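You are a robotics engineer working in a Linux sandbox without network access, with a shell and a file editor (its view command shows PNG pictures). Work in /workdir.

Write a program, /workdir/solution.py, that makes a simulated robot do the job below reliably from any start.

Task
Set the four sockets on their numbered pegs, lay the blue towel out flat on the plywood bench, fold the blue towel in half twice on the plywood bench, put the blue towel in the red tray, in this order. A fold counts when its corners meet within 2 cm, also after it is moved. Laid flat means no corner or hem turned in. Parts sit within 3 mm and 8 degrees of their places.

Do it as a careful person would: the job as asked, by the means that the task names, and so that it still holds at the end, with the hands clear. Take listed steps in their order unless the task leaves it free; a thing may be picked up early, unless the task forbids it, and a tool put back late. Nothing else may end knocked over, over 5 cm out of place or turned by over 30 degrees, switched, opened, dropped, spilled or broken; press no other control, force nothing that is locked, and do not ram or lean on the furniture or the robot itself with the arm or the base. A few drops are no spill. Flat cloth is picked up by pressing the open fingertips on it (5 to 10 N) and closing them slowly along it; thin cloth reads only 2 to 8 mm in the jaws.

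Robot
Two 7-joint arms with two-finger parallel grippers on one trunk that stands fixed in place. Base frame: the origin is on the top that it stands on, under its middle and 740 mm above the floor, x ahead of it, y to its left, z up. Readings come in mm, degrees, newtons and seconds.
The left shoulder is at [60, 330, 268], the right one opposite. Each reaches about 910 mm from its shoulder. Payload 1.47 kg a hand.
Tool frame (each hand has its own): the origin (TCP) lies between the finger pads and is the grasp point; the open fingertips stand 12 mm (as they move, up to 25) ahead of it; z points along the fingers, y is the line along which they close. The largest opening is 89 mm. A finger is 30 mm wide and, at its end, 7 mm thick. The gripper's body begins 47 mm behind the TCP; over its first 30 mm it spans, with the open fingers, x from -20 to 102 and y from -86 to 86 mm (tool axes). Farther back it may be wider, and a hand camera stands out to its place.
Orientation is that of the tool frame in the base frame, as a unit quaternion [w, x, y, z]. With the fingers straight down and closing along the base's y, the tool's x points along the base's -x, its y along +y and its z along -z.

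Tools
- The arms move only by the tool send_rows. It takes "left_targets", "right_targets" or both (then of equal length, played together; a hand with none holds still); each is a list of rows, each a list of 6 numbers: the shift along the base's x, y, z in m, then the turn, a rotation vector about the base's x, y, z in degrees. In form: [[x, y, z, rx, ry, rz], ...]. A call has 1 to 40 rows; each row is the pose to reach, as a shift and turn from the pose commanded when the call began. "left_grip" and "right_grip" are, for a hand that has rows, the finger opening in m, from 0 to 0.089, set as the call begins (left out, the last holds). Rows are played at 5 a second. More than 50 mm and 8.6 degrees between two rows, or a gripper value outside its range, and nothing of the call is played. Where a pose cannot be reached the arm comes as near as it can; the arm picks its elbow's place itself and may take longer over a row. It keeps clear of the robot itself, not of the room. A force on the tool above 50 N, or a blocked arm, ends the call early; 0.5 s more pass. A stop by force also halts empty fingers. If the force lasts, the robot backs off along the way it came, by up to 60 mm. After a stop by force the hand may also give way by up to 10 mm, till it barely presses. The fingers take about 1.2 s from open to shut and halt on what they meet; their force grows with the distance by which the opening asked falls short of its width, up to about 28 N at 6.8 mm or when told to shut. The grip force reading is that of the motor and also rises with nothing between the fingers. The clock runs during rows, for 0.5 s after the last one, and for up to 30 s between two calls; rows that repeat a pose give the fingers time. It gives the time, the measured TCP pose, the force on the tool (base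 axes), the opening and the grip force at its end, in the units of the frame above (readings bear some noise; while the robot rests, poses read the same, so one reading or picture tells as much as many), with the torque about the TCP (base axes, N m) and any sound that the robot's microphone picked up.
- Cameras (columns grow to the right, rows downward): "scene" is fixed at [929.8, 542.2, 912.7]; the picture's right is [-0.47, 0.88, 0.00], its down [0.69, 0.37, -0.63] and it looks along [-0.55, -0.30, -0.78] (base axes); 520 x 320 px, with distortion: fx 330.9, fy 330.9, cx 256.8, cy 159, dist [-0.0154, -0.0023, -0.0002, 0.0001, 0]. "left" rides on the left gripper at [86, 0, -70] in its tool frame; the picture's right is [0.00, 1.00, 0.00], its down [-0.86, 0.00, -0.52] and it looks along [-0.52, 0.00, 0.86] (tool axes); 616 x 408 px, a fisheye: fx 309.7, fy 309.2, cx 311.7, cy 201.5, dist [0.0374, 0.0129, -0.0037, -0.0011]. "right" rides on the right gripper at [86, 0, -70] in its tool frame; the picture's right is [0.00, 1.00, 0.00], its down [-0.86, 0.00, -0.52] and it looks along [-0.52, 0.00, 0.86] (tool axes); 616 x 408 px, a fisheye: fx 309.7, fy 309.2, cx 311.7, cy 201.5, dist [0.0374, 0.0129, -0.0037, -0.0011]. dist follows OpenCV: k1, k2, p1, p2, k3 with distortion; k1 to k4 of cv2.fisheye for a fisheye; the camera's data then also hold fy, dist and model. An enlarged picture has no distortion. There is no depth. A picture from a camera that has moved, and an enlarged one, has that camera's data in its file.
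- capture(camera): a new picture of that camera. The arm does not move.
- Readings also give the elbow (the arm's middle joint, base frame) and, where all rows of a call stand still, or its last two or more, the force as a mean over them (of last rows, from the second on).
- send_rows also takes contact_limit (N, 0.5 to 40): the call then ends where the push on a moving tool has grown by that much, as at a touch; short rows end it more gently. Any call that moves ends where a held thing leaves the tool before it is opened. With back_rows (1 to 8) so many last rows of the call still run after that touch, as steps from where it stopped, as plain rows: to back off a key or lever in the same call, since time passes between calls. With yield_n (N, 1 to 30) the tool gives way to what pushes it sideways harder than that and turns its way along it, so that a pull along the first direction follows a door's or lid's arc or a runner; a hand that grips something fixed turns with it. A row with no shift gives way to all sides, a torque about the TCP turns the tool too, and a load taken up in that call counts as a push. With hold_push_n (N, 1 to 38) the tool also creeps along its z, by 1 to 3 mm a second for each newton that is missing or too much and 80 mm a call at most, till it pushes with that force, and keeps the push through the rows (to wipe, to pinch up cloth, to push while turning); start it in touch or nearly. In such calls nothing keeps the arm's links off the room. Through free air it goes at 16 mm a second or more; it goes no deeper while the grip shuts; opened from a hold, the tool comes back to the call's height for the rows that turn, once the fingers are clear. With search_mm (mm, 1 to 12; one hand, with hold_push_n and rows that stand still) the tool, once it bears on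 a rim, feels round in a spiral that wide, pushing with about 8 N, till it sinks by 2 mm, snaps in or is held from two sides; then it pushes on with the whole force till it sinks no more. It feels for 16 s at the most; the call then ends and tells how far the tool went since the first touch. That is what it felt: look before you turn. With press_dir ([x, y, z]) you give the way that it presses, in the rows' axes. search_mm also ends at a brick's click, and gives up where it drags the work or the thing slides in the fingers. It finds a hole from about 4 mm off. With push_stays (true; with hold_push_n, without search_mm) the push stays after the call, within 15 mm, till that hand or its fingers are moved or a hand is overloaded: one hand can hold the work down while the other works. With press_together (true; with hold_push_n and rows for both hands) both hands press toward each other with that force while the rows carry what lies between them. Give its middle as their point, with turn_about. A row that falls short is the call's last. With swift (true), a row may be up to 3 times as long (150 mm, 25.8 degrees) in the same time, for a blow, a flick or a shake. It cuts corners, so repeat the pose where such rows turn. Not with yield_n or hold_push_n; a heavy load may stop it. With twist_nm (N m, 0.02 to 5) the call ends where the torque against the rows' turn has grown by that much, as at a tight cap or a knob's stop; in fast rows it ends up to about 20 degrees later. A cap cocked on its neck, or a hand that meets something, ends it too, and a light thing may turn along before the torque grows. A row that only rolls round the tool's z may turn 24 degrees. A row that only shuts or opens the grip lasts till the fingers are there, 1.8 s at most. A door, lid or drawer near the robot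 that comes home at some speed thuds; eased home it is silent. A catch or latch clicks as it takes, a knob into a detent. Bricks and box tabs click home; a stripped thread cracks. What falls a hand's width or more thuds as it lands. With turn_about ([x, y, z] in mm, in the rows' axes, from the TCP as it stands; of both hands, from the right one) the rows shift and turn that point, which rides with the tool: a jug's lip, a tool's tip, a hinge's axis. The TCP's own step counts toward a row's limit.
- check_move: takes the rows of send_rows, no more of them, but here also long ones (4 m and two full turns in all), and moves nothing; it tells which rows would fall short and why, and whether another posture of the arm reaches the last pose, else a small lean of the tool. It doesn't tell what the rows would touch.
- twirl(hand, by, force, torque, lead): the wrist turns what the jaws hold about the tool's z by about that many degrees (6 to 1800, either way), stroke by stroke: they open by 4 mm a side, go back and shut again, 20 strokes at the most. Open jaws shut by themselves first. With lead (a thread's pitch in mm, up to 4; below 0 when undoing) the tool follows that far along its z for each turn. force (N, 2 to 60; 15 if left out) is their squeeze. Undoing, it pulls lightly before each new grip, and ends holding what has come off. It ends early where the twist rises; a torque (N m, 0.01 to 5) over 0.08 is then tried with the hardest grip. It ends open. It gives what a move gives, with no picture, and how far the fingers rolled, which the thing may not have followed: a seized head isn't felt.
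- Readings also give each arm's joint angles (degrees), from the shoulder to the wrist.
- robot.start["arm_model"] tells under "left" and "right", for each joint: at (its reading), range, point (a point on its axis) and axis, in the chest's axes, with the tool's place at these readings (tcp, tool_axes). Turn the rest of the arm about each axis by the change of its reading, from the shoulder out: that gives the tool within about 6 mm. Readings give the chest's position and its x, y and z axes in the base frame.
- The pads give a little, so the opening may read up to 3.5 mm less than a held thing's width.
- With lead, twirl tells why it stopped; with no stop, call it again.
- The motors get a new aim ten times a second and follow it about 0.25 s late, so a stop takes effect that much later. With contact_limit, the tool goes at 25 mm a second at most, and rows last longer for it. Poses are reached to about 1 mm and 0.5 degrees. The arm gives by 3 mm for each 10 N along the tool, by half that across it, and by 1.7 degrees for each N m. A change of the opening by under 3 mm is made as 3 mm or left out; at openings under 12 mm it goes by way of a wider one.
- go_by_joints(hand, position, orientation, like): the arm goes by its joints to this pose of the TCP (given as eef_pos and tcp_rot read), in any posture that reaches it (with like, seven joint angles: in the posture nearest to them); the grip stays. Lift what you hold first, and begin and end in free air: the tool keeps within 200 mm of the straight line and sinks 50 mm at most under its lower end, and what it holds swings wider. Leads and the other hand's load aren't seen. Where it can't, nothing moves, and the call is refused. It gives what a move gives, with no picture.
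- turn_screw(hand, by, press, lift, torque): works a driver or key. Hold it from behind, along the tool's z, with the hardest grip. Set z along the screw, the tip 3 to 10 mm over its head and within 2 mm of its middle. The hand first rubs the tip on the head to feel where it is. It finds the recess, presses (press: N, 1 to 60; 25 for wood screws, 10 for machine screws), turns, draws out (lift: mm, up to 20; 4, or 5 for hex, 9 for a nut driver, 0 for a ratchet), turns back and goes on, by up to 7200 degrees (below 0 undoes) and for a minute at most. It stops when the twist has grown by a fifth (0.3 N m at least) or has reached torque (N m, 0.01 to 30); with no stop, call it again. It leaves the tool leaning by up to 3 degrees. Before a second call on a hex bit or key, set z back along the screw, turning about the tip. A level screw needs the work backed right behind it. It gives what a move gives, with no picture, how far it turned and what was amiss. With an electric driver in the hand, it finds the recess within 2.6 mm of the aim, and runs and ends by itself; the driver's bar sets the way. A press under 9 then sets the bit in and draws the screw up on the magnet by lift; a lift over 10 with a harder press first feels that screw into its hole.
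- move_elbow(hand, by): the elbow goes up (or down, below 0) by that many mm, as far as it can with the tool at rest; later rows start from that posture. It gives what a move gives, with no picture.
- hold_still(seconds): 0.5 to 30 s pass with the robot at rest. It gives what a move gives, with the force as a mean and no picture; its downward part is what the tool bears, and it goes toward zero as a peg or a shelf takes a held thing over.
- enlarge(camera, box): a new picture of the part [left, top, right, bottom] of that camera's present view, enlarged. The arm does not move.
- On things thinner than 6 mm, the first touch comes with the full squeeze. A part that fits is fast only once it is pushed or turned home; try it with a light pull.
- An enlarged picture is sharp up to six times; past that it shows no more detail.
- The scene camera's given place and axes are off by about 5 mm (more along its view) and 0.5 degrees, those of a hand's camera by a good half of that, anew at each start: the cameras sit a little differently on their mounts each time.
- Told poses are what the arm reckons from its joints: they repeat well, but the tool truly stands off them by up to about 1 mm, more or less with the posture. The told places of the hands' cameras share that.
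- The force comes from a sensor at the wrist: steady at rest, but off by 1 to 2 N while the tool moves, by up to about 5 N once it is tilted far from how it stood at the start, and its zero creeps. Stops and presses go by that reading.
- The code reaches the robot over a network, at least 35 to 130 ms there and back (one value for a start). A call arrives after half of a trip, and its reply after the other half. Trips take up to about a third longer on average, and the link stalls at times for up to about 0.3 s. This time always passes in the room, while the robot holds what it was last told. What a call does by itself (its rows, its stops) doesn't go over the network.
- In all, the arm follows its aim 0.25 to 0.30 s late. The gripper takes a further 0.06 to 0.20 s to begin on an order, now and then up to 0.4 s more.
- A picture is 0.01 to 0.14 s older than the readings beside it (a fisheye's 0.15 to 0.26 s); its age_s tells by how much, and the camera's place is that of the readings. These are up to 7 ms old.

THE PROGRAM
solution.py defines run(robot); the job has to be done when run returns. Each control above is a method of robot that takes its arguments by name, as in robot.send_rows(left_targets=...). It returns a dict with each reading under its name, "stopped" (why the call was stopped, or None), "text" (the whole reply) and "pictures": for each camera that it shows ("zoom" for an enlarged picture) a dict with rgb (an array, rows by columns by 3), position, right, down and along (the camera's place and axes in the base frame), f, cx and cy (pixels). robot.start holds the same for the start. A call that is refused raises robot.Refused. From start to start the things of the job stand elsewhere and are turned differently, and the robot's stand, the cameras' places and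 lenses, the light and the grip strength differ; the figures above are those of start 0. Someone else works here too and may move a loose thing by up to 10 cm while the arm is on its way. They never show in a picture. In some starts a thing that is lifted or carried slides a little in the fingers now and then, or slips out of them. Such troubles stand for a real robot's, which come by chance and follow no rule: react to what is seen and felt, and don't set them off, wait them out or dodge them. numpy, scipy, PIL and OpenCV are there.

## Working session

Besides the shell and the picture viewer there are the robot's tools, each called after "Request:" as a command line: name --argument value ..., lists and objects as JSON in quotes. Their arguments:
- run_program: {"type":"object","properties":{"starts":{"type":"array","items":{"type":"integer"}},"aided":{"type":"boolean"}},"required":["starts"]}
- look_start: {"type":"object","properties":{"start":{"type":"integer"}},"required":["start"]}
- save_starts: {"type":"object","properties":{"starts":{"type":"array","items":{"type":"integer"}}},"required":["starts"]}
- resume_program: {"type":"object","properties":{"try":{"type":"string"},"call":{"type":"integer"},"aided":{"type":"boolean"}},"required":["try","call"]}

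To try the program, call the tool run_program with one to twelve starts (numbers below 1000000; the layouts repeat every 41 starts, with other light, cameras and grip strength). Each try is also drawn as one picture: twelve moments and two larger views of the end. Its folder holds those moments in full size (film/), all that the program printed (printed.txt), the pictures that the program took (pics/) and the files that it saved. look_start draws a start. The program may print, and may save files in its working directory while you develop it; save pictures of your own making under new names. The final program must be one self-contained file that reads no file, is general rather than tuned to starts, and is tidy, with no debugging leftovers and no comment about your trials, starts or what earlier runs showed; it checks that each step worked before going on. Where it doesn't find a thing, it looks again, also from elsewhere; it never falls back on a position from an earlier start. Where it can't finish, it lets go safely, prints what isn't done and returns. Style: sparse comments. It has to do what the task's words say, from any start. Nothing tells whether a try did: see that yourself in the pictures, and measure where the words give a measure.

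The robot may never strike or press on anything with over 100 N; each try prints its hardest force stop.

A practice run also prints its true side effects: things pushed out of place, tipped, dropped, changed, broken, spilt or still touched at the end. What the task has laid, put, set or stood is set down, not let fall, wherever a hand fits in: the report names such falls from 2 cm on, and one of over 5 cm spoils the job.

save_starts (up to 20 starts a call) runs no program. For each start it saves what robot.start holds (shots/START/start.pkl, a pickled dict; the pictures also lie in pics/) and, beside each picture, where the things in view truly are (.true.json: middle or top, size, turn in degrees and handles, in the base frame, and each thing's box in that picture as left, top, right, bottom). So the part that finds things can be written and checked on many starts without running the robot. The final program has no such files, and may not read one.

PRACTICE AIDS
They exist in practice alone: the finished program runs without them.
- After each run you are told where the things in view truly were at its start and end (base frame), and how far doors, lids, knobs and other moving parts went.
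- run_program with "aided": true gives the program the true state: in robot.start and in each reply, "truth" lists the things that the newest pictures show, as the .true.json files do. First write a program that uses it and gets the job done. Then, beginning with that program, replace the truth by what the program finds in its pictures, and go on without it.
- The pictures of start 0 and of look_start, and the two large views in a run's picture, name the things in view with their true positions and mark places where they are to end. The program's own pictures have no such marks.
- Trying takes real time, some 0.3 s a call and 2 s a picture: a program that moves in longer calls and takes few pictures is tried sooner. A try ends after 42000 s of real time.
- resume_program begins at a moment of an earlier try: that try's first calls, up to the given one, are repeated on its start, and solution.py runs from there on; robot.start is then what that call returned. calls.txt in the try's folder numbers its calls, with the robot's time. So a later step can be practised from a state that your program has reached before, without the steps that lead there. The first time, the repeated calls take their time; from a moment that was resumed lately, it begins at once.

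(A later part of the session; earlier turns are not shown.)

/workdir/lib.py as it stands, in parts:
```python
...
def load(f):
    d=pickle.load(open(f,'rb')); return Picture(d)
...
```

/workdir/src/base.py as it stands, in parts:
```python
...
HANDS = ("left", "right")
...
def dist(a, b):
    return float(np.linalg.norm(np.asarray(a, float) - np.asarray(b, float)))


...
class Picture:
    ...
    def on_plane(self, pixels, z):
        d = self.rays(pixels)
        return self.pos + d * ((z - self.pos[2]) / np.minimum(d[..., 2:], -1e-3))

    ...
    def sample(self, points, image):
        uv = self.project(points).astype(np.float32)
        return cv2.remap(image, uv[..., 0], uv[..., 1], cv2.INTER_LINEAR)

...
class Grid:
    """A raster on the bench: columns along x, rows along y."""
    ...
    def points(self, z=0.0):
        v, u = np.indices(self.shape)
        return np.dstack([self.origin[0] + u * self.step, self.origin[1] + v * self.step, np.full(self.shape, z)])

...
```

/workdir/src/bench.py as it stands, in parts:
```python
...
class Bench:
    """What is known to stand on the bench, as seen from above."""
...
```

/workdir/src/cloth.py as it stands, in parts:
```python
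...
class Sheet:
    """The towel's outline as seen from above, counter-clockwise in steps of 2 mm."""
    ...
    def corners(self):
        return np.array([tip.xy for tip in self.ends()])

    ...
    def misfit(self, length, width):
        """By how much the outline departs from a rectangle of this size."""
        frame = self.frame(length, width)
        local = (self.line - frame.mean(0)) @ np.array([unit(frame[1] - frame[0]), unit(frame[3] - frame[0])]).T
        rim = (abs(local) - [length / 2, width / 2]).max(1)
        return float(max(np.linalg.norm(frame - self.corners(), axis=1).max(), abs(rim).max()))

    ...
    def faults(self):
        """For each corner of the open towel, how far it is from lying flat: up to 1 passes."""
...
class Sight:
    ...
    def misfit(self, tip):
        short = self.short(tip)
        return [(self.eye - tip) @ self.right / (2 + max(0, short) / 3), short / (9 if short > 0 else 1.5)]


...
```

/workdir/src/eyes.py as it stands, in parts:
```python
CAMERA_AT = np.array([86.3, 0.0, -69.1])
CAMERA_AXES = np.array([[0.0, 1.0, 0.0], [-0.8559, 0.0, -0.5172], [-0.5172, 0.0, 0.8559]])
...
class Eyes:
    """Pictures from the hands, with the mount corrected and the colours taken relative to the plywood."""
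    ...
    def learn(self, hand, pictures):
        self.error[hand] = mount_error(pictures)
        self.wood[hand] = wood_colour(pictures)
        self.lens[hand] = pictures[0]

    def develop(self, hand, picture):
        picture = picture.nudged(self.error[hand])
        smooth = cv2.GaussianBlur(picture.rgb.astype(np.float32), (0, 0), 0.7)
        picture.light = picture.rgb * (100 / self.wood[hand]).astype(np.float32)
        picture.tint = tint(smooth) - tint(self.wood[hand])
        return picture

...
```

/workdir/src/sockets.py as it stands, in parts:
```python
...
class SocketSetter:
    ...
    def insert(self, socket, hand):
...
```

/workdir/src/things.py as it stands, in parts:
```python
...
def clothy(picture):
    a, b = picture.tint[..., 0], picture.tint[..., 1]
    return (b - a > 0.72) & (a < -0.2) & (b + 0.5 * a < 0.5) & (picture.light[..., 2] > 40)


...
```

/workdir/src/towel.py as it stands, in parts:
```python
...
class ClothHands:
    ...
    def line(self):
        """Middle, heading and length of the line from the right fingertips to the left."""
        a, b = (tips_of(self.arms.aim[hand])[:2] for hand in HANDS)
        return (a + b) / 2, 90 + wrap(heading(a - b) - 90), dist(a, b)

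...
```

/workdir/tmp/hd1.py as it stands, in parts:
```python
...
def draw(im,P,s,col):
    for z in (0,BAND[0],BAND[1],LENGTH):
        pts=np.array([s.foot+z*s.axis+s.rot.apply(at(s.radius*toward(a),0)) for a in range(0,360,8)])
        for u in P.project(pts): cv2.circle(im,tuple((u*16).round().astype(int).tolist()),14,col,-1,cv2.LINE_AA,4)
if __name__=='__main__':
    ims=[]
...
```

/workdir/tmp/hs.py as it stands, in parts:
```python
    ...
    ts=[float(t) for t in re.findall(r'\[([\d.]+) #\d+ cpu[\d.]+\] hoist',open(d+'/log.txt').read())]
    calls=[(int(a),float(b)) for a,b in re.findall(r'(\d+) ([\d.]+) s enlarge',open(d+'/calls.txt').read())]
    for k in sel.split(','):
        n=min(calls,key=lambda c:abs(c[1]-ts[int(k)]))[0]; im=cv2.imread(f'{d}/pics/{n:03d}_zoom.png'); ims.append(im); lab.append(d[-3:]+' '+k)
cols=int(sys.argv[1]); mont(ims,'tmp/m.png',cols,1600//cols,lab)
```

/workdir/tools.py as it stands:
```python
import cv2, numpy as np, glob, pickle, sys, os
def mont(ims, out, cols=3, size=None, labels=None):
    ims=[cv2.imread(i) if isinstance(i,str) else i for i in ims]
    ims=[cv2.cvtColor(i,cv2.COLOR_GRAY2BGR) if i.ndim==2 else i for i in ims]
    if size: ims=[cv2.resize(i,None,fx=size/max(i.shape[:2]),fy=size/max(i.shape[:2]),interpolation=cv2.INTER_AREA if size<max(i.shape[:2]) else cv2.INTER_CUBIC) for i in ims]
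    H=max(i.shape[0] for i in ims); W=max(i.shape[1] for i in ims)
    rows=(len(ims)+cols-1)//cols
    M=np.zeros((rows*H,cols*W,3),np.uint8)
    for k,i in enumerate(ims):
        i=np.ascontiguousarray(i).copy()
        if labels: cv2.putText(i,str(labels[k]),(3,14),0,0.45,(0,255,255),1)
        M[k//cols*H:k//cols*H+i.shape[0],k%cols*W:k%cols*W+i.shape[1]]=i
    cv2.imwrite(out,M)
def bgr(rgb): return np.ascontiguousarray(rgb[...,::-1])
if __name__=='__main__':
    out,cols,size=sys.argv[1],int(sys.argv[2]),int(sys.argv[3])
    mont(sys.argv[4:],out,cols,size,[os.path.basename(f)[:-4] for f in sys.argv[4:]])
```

View /workdir/runs/136_start314/film.png

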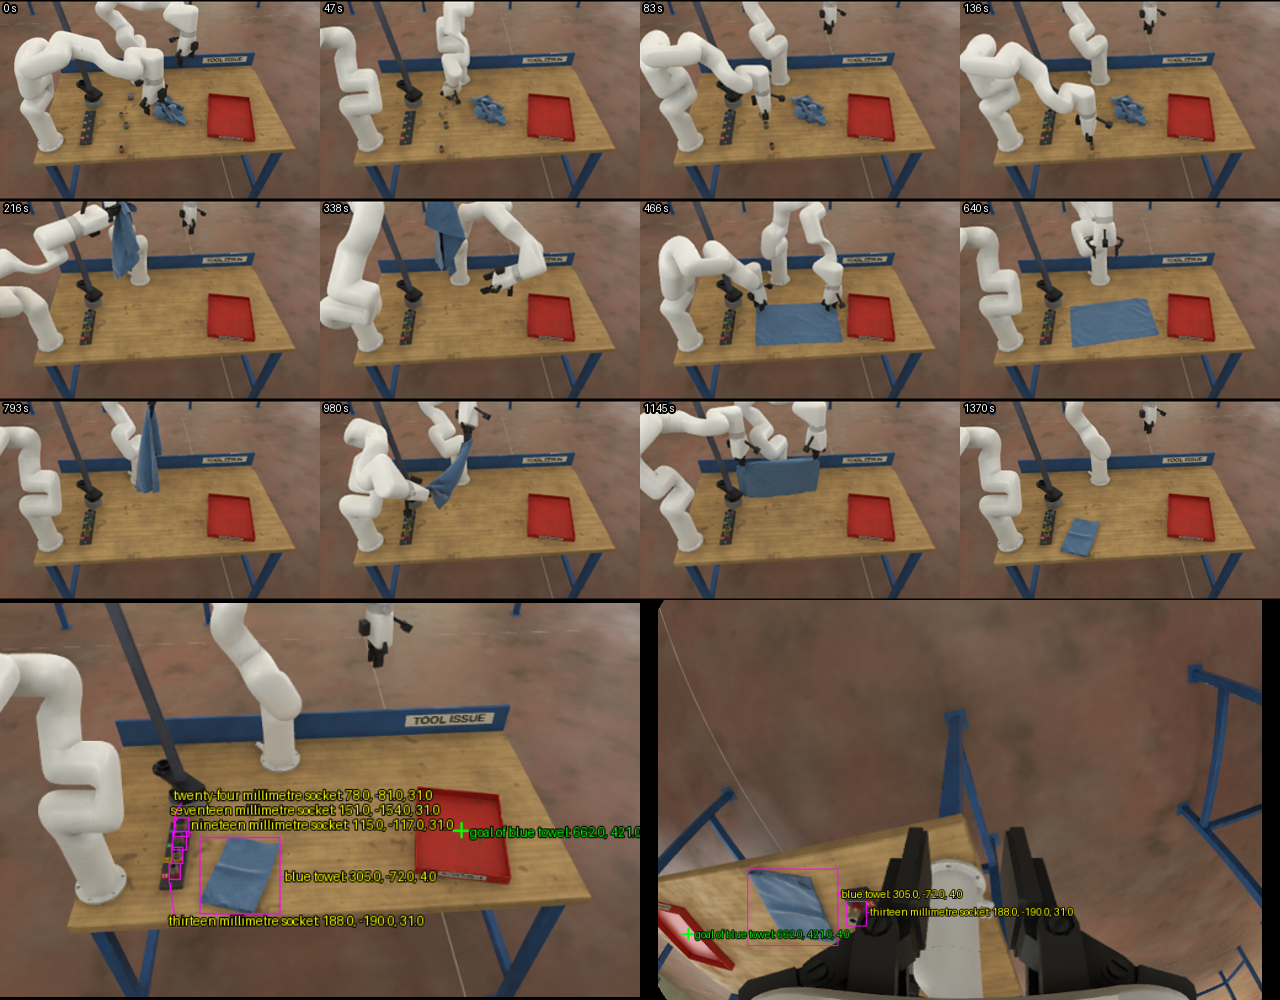

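```bash
cd /workdir; cat lib.py | head -40; cat src/eyes.py; sed -n 88,175p src/base.py
```

```text
import sys,pickle,json,glob,os,time
for _f in os.environ.get('MODS','base arms edges eyes things bench sockets cloth towel folder').split():
    if os.path.exists(f'/workdir/src/{_f}.py'): exec(compile(open(f'/workdir/src/{_f}.py').read(),f'/workdir/src/{_f}.py','exec'))
from tools import *
np.set_printoptions(suppress=True,precision=2,linewidth=220)
def load(f):
    d=pickle.load(open(f,'rb')); return Picture(d)
def survey(folder,n=6):
    Ps=[load(f) for f in sorted(glob.glob(folder+'/*.pkl'))[:n]]
    E=Eyes(None)
    for h in HANDS: E.learn(h,[P for P in Ps if P.data['hand']==h])
    T={}
    for P in Ps:
        for t in P.data['truth'] or []: T[t['name']+('t' if 'top' in t else '')]=t
    return E,[E.develop(P.data['hand'],P) for P in Ps],T
def dev(f):
    P=load(f); E=Eyes(None); h=P.data['hand']; E.error[h]=P.data['error']; E.wood[h]=P.data['wood']; return E.develop(h,P)
NAMES=[n+' millimetre socket' for n in ('thirteen','seventeen','nineteen','twenty-four')]
def true_pegs(T):
    b=T['plywood bencht']; e=toward(b['yaw']); return np.array([np.array(b['top'][:2])-402*e+(-140+(k-1.5)*52)*across(e) for k in range(4)])
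CAMERA_AT = np.array([86.3, 0.0, -69.1])
CAMERA_AXES = np.array([[0.0, 1.0, 0.0], [-0.8559, 0.0, -0.5172], [-0.5172, 0.0, 0.8559]])
# Outline of an open finger as the hand's camera sees it: from, to, inward (tool axes).
FINGER_EDGES = (((-11.2, 44.4, 11.3), (9.7, 44.4, 11.3), (0, 0, -1)),
                ((-14.2, 44.4, 8.3), (-14.2, 44.4, -18.7), (1, 0, 0)),
                ((16.4, 47.5, 9.8), (16.4, 49.5, 9.8), (0, 0, -1)),
                ((16.4, 50.9, 7.8), (16.4, 50.9, -0.2), (0, -1, 0)))


def tint(rgb):
    """Red and blue against green, on a log scale, so that shade drops out."""
    logs = np.log(np.asarray(rgb, np.float32) + 6)
    return logs[..., ::2] - logs[..., 1:2]


def wood_colour(pictures):
    """The commonest yellowish colour of the top that the robot stands on."""
    spots = Grid((150, 0), (130, 260), 6).points()
    pixels = np.concatenate([p.sample(spots, cv2.blur(p.rgb, (3, 3)))[p.shows(spots)] for p in pictures])
    pixels = pixels[(pixels.max(1) > 50) & (tint(pixels)[:, 1] < -0.2)]
    tints = tint(pixels)
    middle = np.median(tints, 0)
    for radius in (0.15, 0.1, 0.08):
        near = np.linalg.norm(tints - middle, axis=1) < radius
        middle = np.median(tints[near], 0)
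    return np.median(pixels[near], 0)


def mount_error(pictures):
    """How the camera sits on its mount, from the outline of the open fingers."""
    view = pictures[0].placed(CAMERA_AT, CAMERA_AXES)
    image = -60 * np.log(np.mean([p.rgb.max(2) for p in pictures], 0).astype(np.float32) + 10)
    points, along, inward = [], [], []
    for mirror, (a, b, into) in itertools.product(np.array([[1.0, 1, 1], [1, -1, 1]]), FINGER_EDGES):
        points += list(np.linspace(a, b, 7) * mirror)
        along += [unit(np.subtract(b, a)) * mirror] * 7
        inward += [into * mirror] * 7
    points, along, inward = map(np.array, (points, along, inward))
    error = np.zeros(4)
    for span in (8, 6, 3, 1.5, 1):
        found, normal, step = edge_hits(view.nudged(error), image, points, along, inward, span)

        def misfit(e):
            return ((view.nudged(e).project(points) - found) * normal).sum(1) * (step > 2)

        error = optimize.least_squares(misfit, error, loss="cauchy", f_scale=max(span / 3, 0.4)).x
    return error


class Eyes:
    """Pictures from the hands, with the mount corrected and the colours taken relative to the plywood."""

    def __init__(self, arms):
        self.arms = arms
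        self.error, self.wood, self.lens = {}, {}, {}

    def take(self, hand, box=None):
        if self.arms.moving:
            self.arms.wait(0.5)
        robot = self.arms.robot
        reply = robot.capture(camera=hand) if box is None else robot.enlarge(camera=hand, box=box)
        return Picture(self.arms.note(reply)["pictures"][hand if box is None else "zoom"])

    def learn(self, hand, pictures):
        self.error[hand] = mount_error(pictures)
        self.wood[hand] = wood_colour(pictures)
        self.lens[hand] = pictures[0]

    def develop(self, hand, picture):
        picture = picture.nudged(self.error[hand])
        smooth = cv2.GaussianBlur(picture.rgb.astype(np.float32), (0, 0), 0.7)
        picture.light = picture.rgb * (100 / self.wood[hand]).astype(np.float32)
        picture.tint = tint(smooth) - tint(self.wood[hand])
        return picture

    def look(self, hand):
        return self.develop(hand, self.take(hand))

    def zoom(self, hand, point, half):
        rot = self.arms.rot(hand)
        view = self.lens[hand].placed(self.arms.pos(hand) + rot.apply(CAMERA_AT), rot.apply(CAMERA_AXES))
        reach = min(max(52, half * view.f[0] / dist(point, view.pos)), 200)
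        u, v = np.clip(view.nudged(self.error[hand]).project(point), reach, [view.w - reach, view.h - reach])
        return self.develop(hand, self.take(hand, [int(k) for k in (u - reach, v - reach, u + reach, v + reach)]))

class Picture:
    def __init__(self, data):
        self.data = data
        self.rgb = np.ascontiguousarray(data["rgb"]).astype(np.uint8)
        self.pos = np.array(data["position"], float)
        self.axes = np.array([data["right"], data["down"], data["along"]], float)
        self.f = np.array([data["f"], data.get("fy", data["f"])], float)
        self.c = np.array([data["cx"], data["cy"]], float)
        self.model = data.get("model")
        self.k = np.array(data.get("dist", np.zeros(5)), float)
        self.h, self.w = self.rgb.shape[:2]

    def project(self, points):
        q = (np.asarray(points, float) - self.pos) @ self.axes.T
        k = self.k
        if self.model == "fisheye":
            r = np.maximum(np.hypot(q[..., 0], q[..., 1]), 1e-9)
            t = np.arctan2(r, q[..., 2])
            t2 = t * t
            bent = t * (1 + t2 * (k[0] + t2 * (k[1] + t2 * (k[2] + t2 * k[3]))))
            uv = q[..., :2] * (np.where(t < 1.4, bent, 9.0) / r)[..., None]
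        else:
            uv = q[..., :2] / np.maximum(q[..., 2:], 1e-3)
            r2 = np.minimum((uv ** 2).sum(-1, keepdims=True), 2.0)
            uv = uv * (1 + r2 * (k[0] + r2 * k[1]))
        return uv * self.f + self.c

    def rays(self, pixels):
        uv = (np.asarray(pixels, float) - self.c) / self.f
        bent = np.maximum(np.linalg.norm(uv, axis=-1, keepdims=True), 1e-9)
        k, t = self.k, bent
        for _ in range(8):
            t2 = t * t
            if self.model == "fisheye":
                t = bent / (1 + t2 * (k[0] + t2 * (k[1] + t2 * (k[2] + t2 * k[3]))))
            else:
                t = bent / (1 + t2 * (k[0] + t2 * k[1]))
        if self.model != "fisheye":
            t = np.arctan(t)
        return np.concatenate([uv / bent * np.sin(t), np.cos(t)], -1) @ self.axes

    def on_plane(self, pixels, z):
        d = self.rays(pixels)
        return self.pos + d * ((z - self.pos[2]) / np.minimum(d[..., 2:], -1e-3))

    def shows(self, points, margin=0):
        uv = self.project(points)
        return ((uv >= margin) & (uv <= np.array([self.w, self.h]) - 1 - margin)).all(-1)

    def sample(self, points, image):
        uv = self.project(points).astype(np.float32)
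        return cv2.remap(image, uv[..., 0], uv[..., 1], cv2.INTER_LINEAR)

    def placed(self, pos, axes):
        twin = copy.copy(self)
        twin.pos, twin.axes = pos, axes
        return twin

    def nudged(self, error):
        """Corrected by a shift along the camera's own axes and a roll."""
        turn = Rotation.from_rotvec(error[3] * self.axes[2], degrees=True)
        return self.placed(self.pos + error[:3] @ self.axes, turn.apply(self.axes))


class Grid:
    """A raster on the bench: columns along x, rows along y."""

    def __init__(self, centre, half, step):
        self.step = step
        self.shape = tuple(int(2 * h / step) + 1 for h in np.broadcast_to(half, 2)[::-1])
        self.origin = np.asarray(centre[:2], float) - (np.array(self.shape[::-1]) - 1) * step / 2

    def points(self, z=0.0):
        v, u = np.indices(self.shape)
        return np.dstack([self.origin[0] + u * self.step, self.origin[1] + v * self.step, np.full(self.shape, z)])

    def xy(self, cells):
        return self.origin + np.asarray(cells, float) * self.step

    def cells(self, xy):
        return (np.asarray(xy, float)[..., :2] - self.origin) / self.step

    def lookup(self, raster, xy):
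        cells = np.clip(np.rint(self.cells(xy)).astype(int), 0, np.array(self.shape[::-1]) - 1)
        return raster[cells[..., 1], cells[..., 0]]
```

```bash
cd /workdir; cat > rp.py <<'E'
from lib import *
import re
def shots(run):
    d='runs/'+run.replace('_','_start'); out=[]
    T={int(l.split()[0]):float(l.split()[1]) for l in open(d+'/calls.txt') if l[0].isdigit()}
    for f in sorted(glob.glob(d+'/pics/*_left.json')+glob.glob(d+'/pics/*_right.json'),key=lambda f:int(os.path.basename(f).split('_')[0])):
        n,h=os.path.basename(f)[:-5].split('_'); n=int(n)
        if n==0: continue
        j=json.load(open(f)); j['rgb']=cv2.imread(f[:-4]+'png')[...,::-1]; P=Picture(j); P.n,P.hand=n,h
        R=CAMERA_AXES.T@P.axes; P.tcp=P.pos-CAMERA_AT@R; out.append(P)
    caps=[T[int(l.split()[0])] for l in open(d+'/calls.txt') if 'capture' in l]
    E=Eyes(None)
    for h in HANDS: E.learn(h,[P for P in out[:6] if P.hand==h])
    for P,t in zip(out,caps): P.t=t
    return [E.develop(P.hand,P) for P in out]
def bench_of(Ps):
    B=Bench(); B.draw(Ps[:6]); return B
if __name__=='__main__':
  ims=[];lab=[]
  for run in sys.argv[2:]:
    run,_,sel=run.partition(':'); lo,hi=map(float,sel.split('-')) if sel else (0,1e9)
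    Ps=shots(run); B=bench_of(Ps); line=[]
    sb=[(float(m[0]),m[1]) for m in re.findall(r'Setback at (\d+) s: (.*)',open('runs/'+run.replace('_','_start')+'/printed.txt').read())]
    for P in Ps[12:]:
        while sb and sb[0][0]<P.t: line.append('!%d!'%sb.pop(0)[0])
        z=P.tcp[2]; down=P.axes[2][2]<-0.6
        if down and min(abs(z-400),abs(z-270))<2:
            try: s=Sheet(B,[P],P.on_plane(P.c-[0,30],0)[:2])
            except Trouble: line.append('?'); continue
            a=s.area/1314; c=s.corners()
            w='%d:%.0f%%'%(P.t,a)+('/f%.1f/s%d'%(s.faults().max(),dist(c[0],c[2])-dist(c[1],c[3])) if a>80 else '/m%d'%s.misfit(225,146) if z<300 else '')
            line.append(w)
            if lo<=P.t<=hi:
                H=310 if z>300 else 160; G=Grid(s.middle,H,H/200); im=bgr(P.sample(G.points(2),P.rgb))
                m=P.sample(G.points(2),clothy(P).astype(np.uint8))>0; g=im.astype(np.float32).sum(2); g/=np.median(g[m]); im//=2; im[m]=np.clip((g[m]-0.6)/0.7*255,0,255)[:,None]
                ims.append(np.ascontiguousarray(im[::-1])); lab.append(run[4:]+' '+w)
        else: line.append('P' if down and abs(z-260)<2 else 'g' if down and abs(z-150)<2 else 'e' if down else '.')
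    print(run,' '.join(line).replace('. . .','C'))
  cols=int(sys.argv[1])
  if cols: mont(ims,'tmp/m.png',cols,min(400,1600//cols),lab)
E
python3 rp.py 0 136_{311,312,313,316,317,318,319,320,321,334}; python3 rp.py 6 136_314:200-2000 136_315:200-2000
```

```text
136_311 e 192:24% g C C C P g 354:98%/f0.6/s-18 g g 384:98%/f0.6/s13 g g e e e e e 566:26%/m6
136_312 e 142:25% g C C . . P C C P g 361:93%/f3.4/s-26 g g 415:98%/f1.5/s-27 g 434:99%/f1.5/s-22 g g 487:100%/f1.3/s-13 g g 544:100%/f1.4/s-14 g 563:100%/f1.5/s-12 g C C C C P C C P g !789! C C P C C P g 990:96%/f1.0/s13 g g 1028:92%/f1.2/s-26 . g 1068:97%/f1.0/s-9 g g P 1155:26%/m5 e e g 1224:25%/m4
136_313 e 147:24% g C C C C C C . P C P g 455:97%/f0.8/s21 g g 484:93%/f0.9/s-28 g 512:94%/f0.8/s-22 g g e e e e g e
136_316 ? e e 208:26% 209:27% e 226:26% g C C C P C P g 442:97%/f3.1/s28 g g 496:95%/f3.0/s6 g g !523! C C C P g !638! C C C P g 772:95%/f2.0/s-14 g 805:95%/f1.4/s-13 g g !833! C C C C C P g 1001:93%/f2.4/s7 g 1031:98%/f1.1/s17 1034:96%/f2.2/s6 . 1059:98%/f1.1/s18 g g 1089:94%/f0.8/s-32 . g 1122:96%/f0.5/s24 g g 1149:97%/f0.7/s-15 g g P 1233:26%/m5 e e g 1320:25%/m8
136_317 ? e e 190:26% 190:26% e 210:25% g C C C P C P g 422:98%/f0.6/s11 g . 458:100%/f0.5/s-11 g g P 547:25%/m4 e e g 604:26%/m7
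136_318 148:30% e 166:25% g C C P g 314:98%/f1.0/s25 g 340:99%/f0.5/s8 g g 371:98%/f0.5/s-13 g g P 457:26%/m4 e e g 537:25%/m4
136_319 e 169:25% g C C P C P g 367:93%/f4.1/s-33 g g !394! C C P C P g !568! C C P C C P g 785:97%/f0.9/s-5 g g 816:96%/f0.7/s16 g g !834! 852:97%/f0.7/s16 g . P 954:25%/m4 e e g e
136_320 e 175:27% g C C P g 328:98%/f0.6/s15 g g 358:93%/f0.7/s-35 g 388:95%/f0.6/s-27 g g P 481:26%/m3 e e g 562:25%/m3
136_321 e 152:24% g C C C P g 325:98%/f0.6/s11 g g 364:99%/f0.6/s-10 g g e e e e g 539:25%/m3
136_334 238:25% e 255:24% g C C C P g 435:92%/f3.3/s14 g g 497:97%/f0.8/s18 g . 529:97%/f0.5/s-14 g g P 624:25%/m5 e e g 682:26%/m8
136_314 171:24% e 187:24% g C C C C P C P g 421:95%/f4.4/s-21 g g 476:98%/f2.8/s-24 g 497:98%/f2.7/s-22 g g 560:97%/f3.1/s-9 g g 621:98%/f1.6/s-5 g 640:99%/f2.5/s-2 g C C P g !783! C P g 893:97%/f2.1/s-4 g 920:98%/f1.5/s2 . g !950! C C C C P g 1114:77% g g 1166:84%/f4.5/s-4 g g 1221:100%/f0.7/s0 g g 1251:99%/f0.6/s8 g g e e e
136_315 e 181:24% g C C C P C P g 428:95%/f3.2/s-26 g g 493:98%/f1.6/s-8 g 515:98%/f1.4/s-5 g g 570:99%/f1.3/s-4 g g 628:100%/f1.4/s-12 g 655:100%/f1.5/s-12 g C C P C C C P g !891! C P C C P g 1078:95%/f3.7/s26 . g !1108! C C C . P g 1279:89%/f5.2/s-12 g g 1338:96%/f3.3/s-29 g g 1405:97%/f1.3/s-1 g g 1439:97%/f0.8/s18 g g P 1542:25%/m5 g
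```

View /workdir/tmp/m.png

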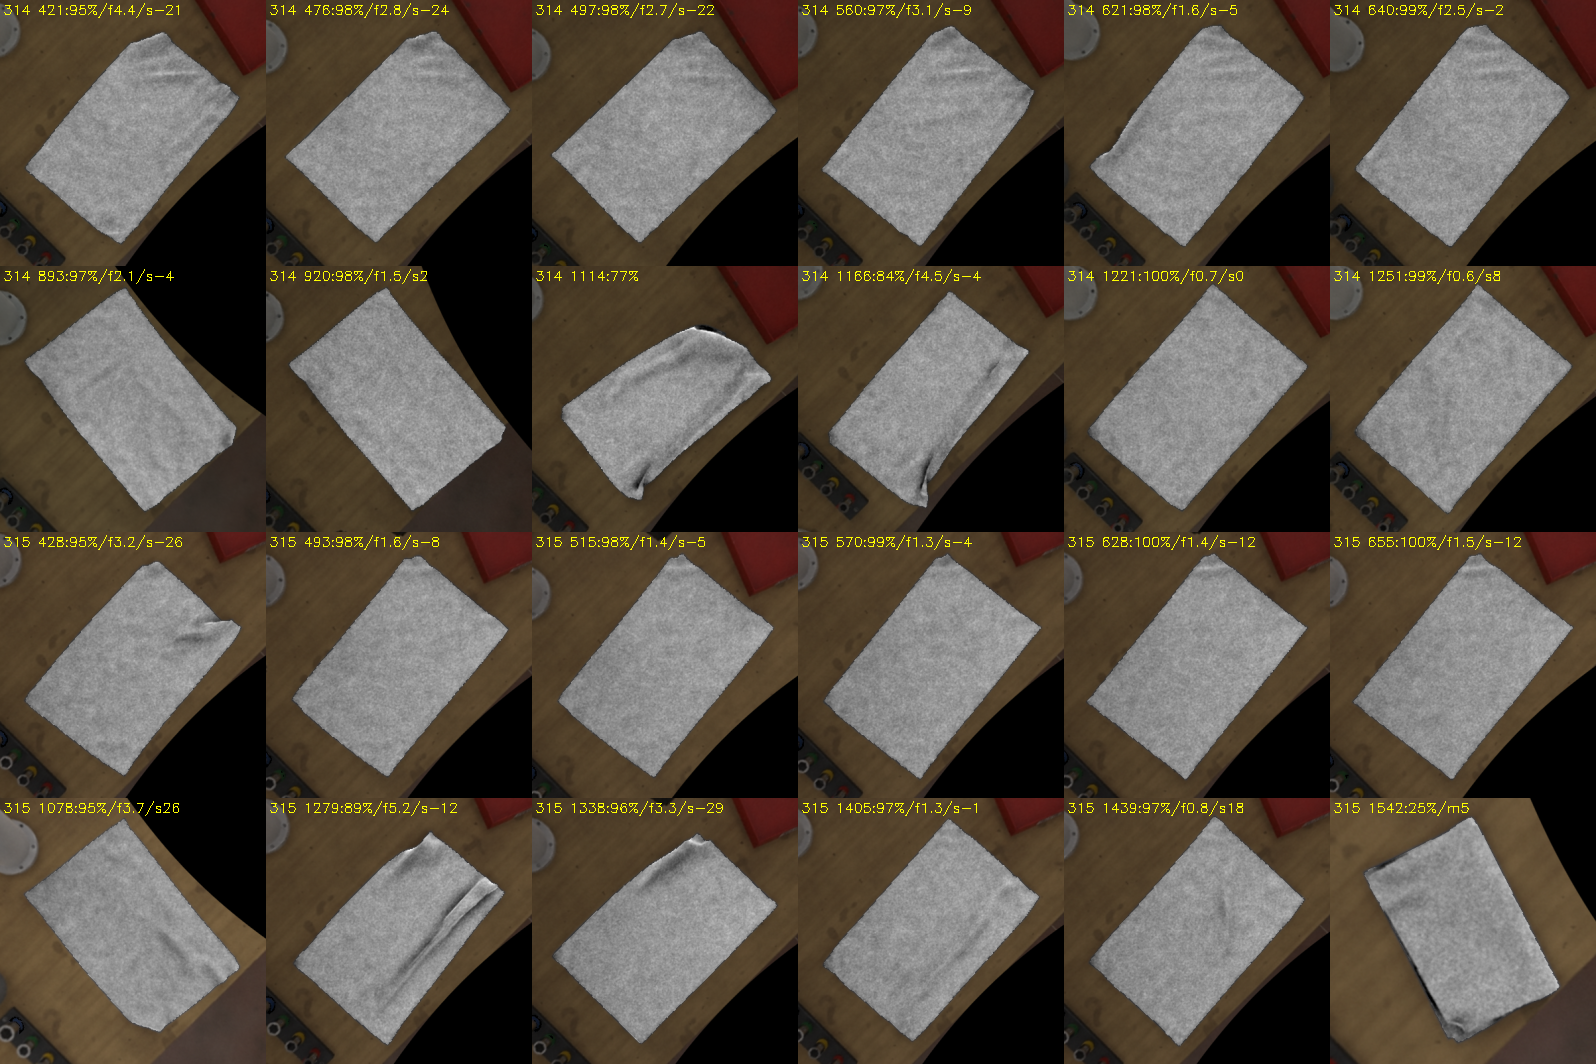

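```bash
cd /workdir; cat > tmp/pk.py <<'E'
import sys; sys.path.insert(0,'/workdir')
from rp import *
ims=[];lab=[]
for run in sys.argv[2:]:
    run,_,sel=run.partition(':'); lo,hi=map(float,sel.split('-'))
    Ps=shots(run); B=bench_of(Ps)
    for P in Ps[12:]:
        z=P.tcp[2]
        if P.axes[2][2]<-0.6 and min(abs(z-260),abs(z-400))<4 and lo<P.t<hi:
            H=300; G=Grid((400,130),H,H/260); im=bgr(P.sample(G.points(2),P.rgb))
            m=P.sample(G.points(2),clothy(P).astype(np.uint8))>0; g=im.astype(np.float32).sum(2); g/=np.median(g[m]); im//=2; im[m]=np.clip((g[m]-0.6)/0.7*255,0,255)[:,None]
            ims.append(np.ascontiguousarray(im[::-1])); lab.append(run[4:]+' %d %s'%(P.t,P.hand))
cols=int(sys.argv[1]); mont(ims,'tmp/m.png',cols,min(520,1600//cols),lab)
E
python3 tmp/pk.py 3 136_312:200-370 136_314:200-430 136_315:200-430
```

```text
(no output)
```

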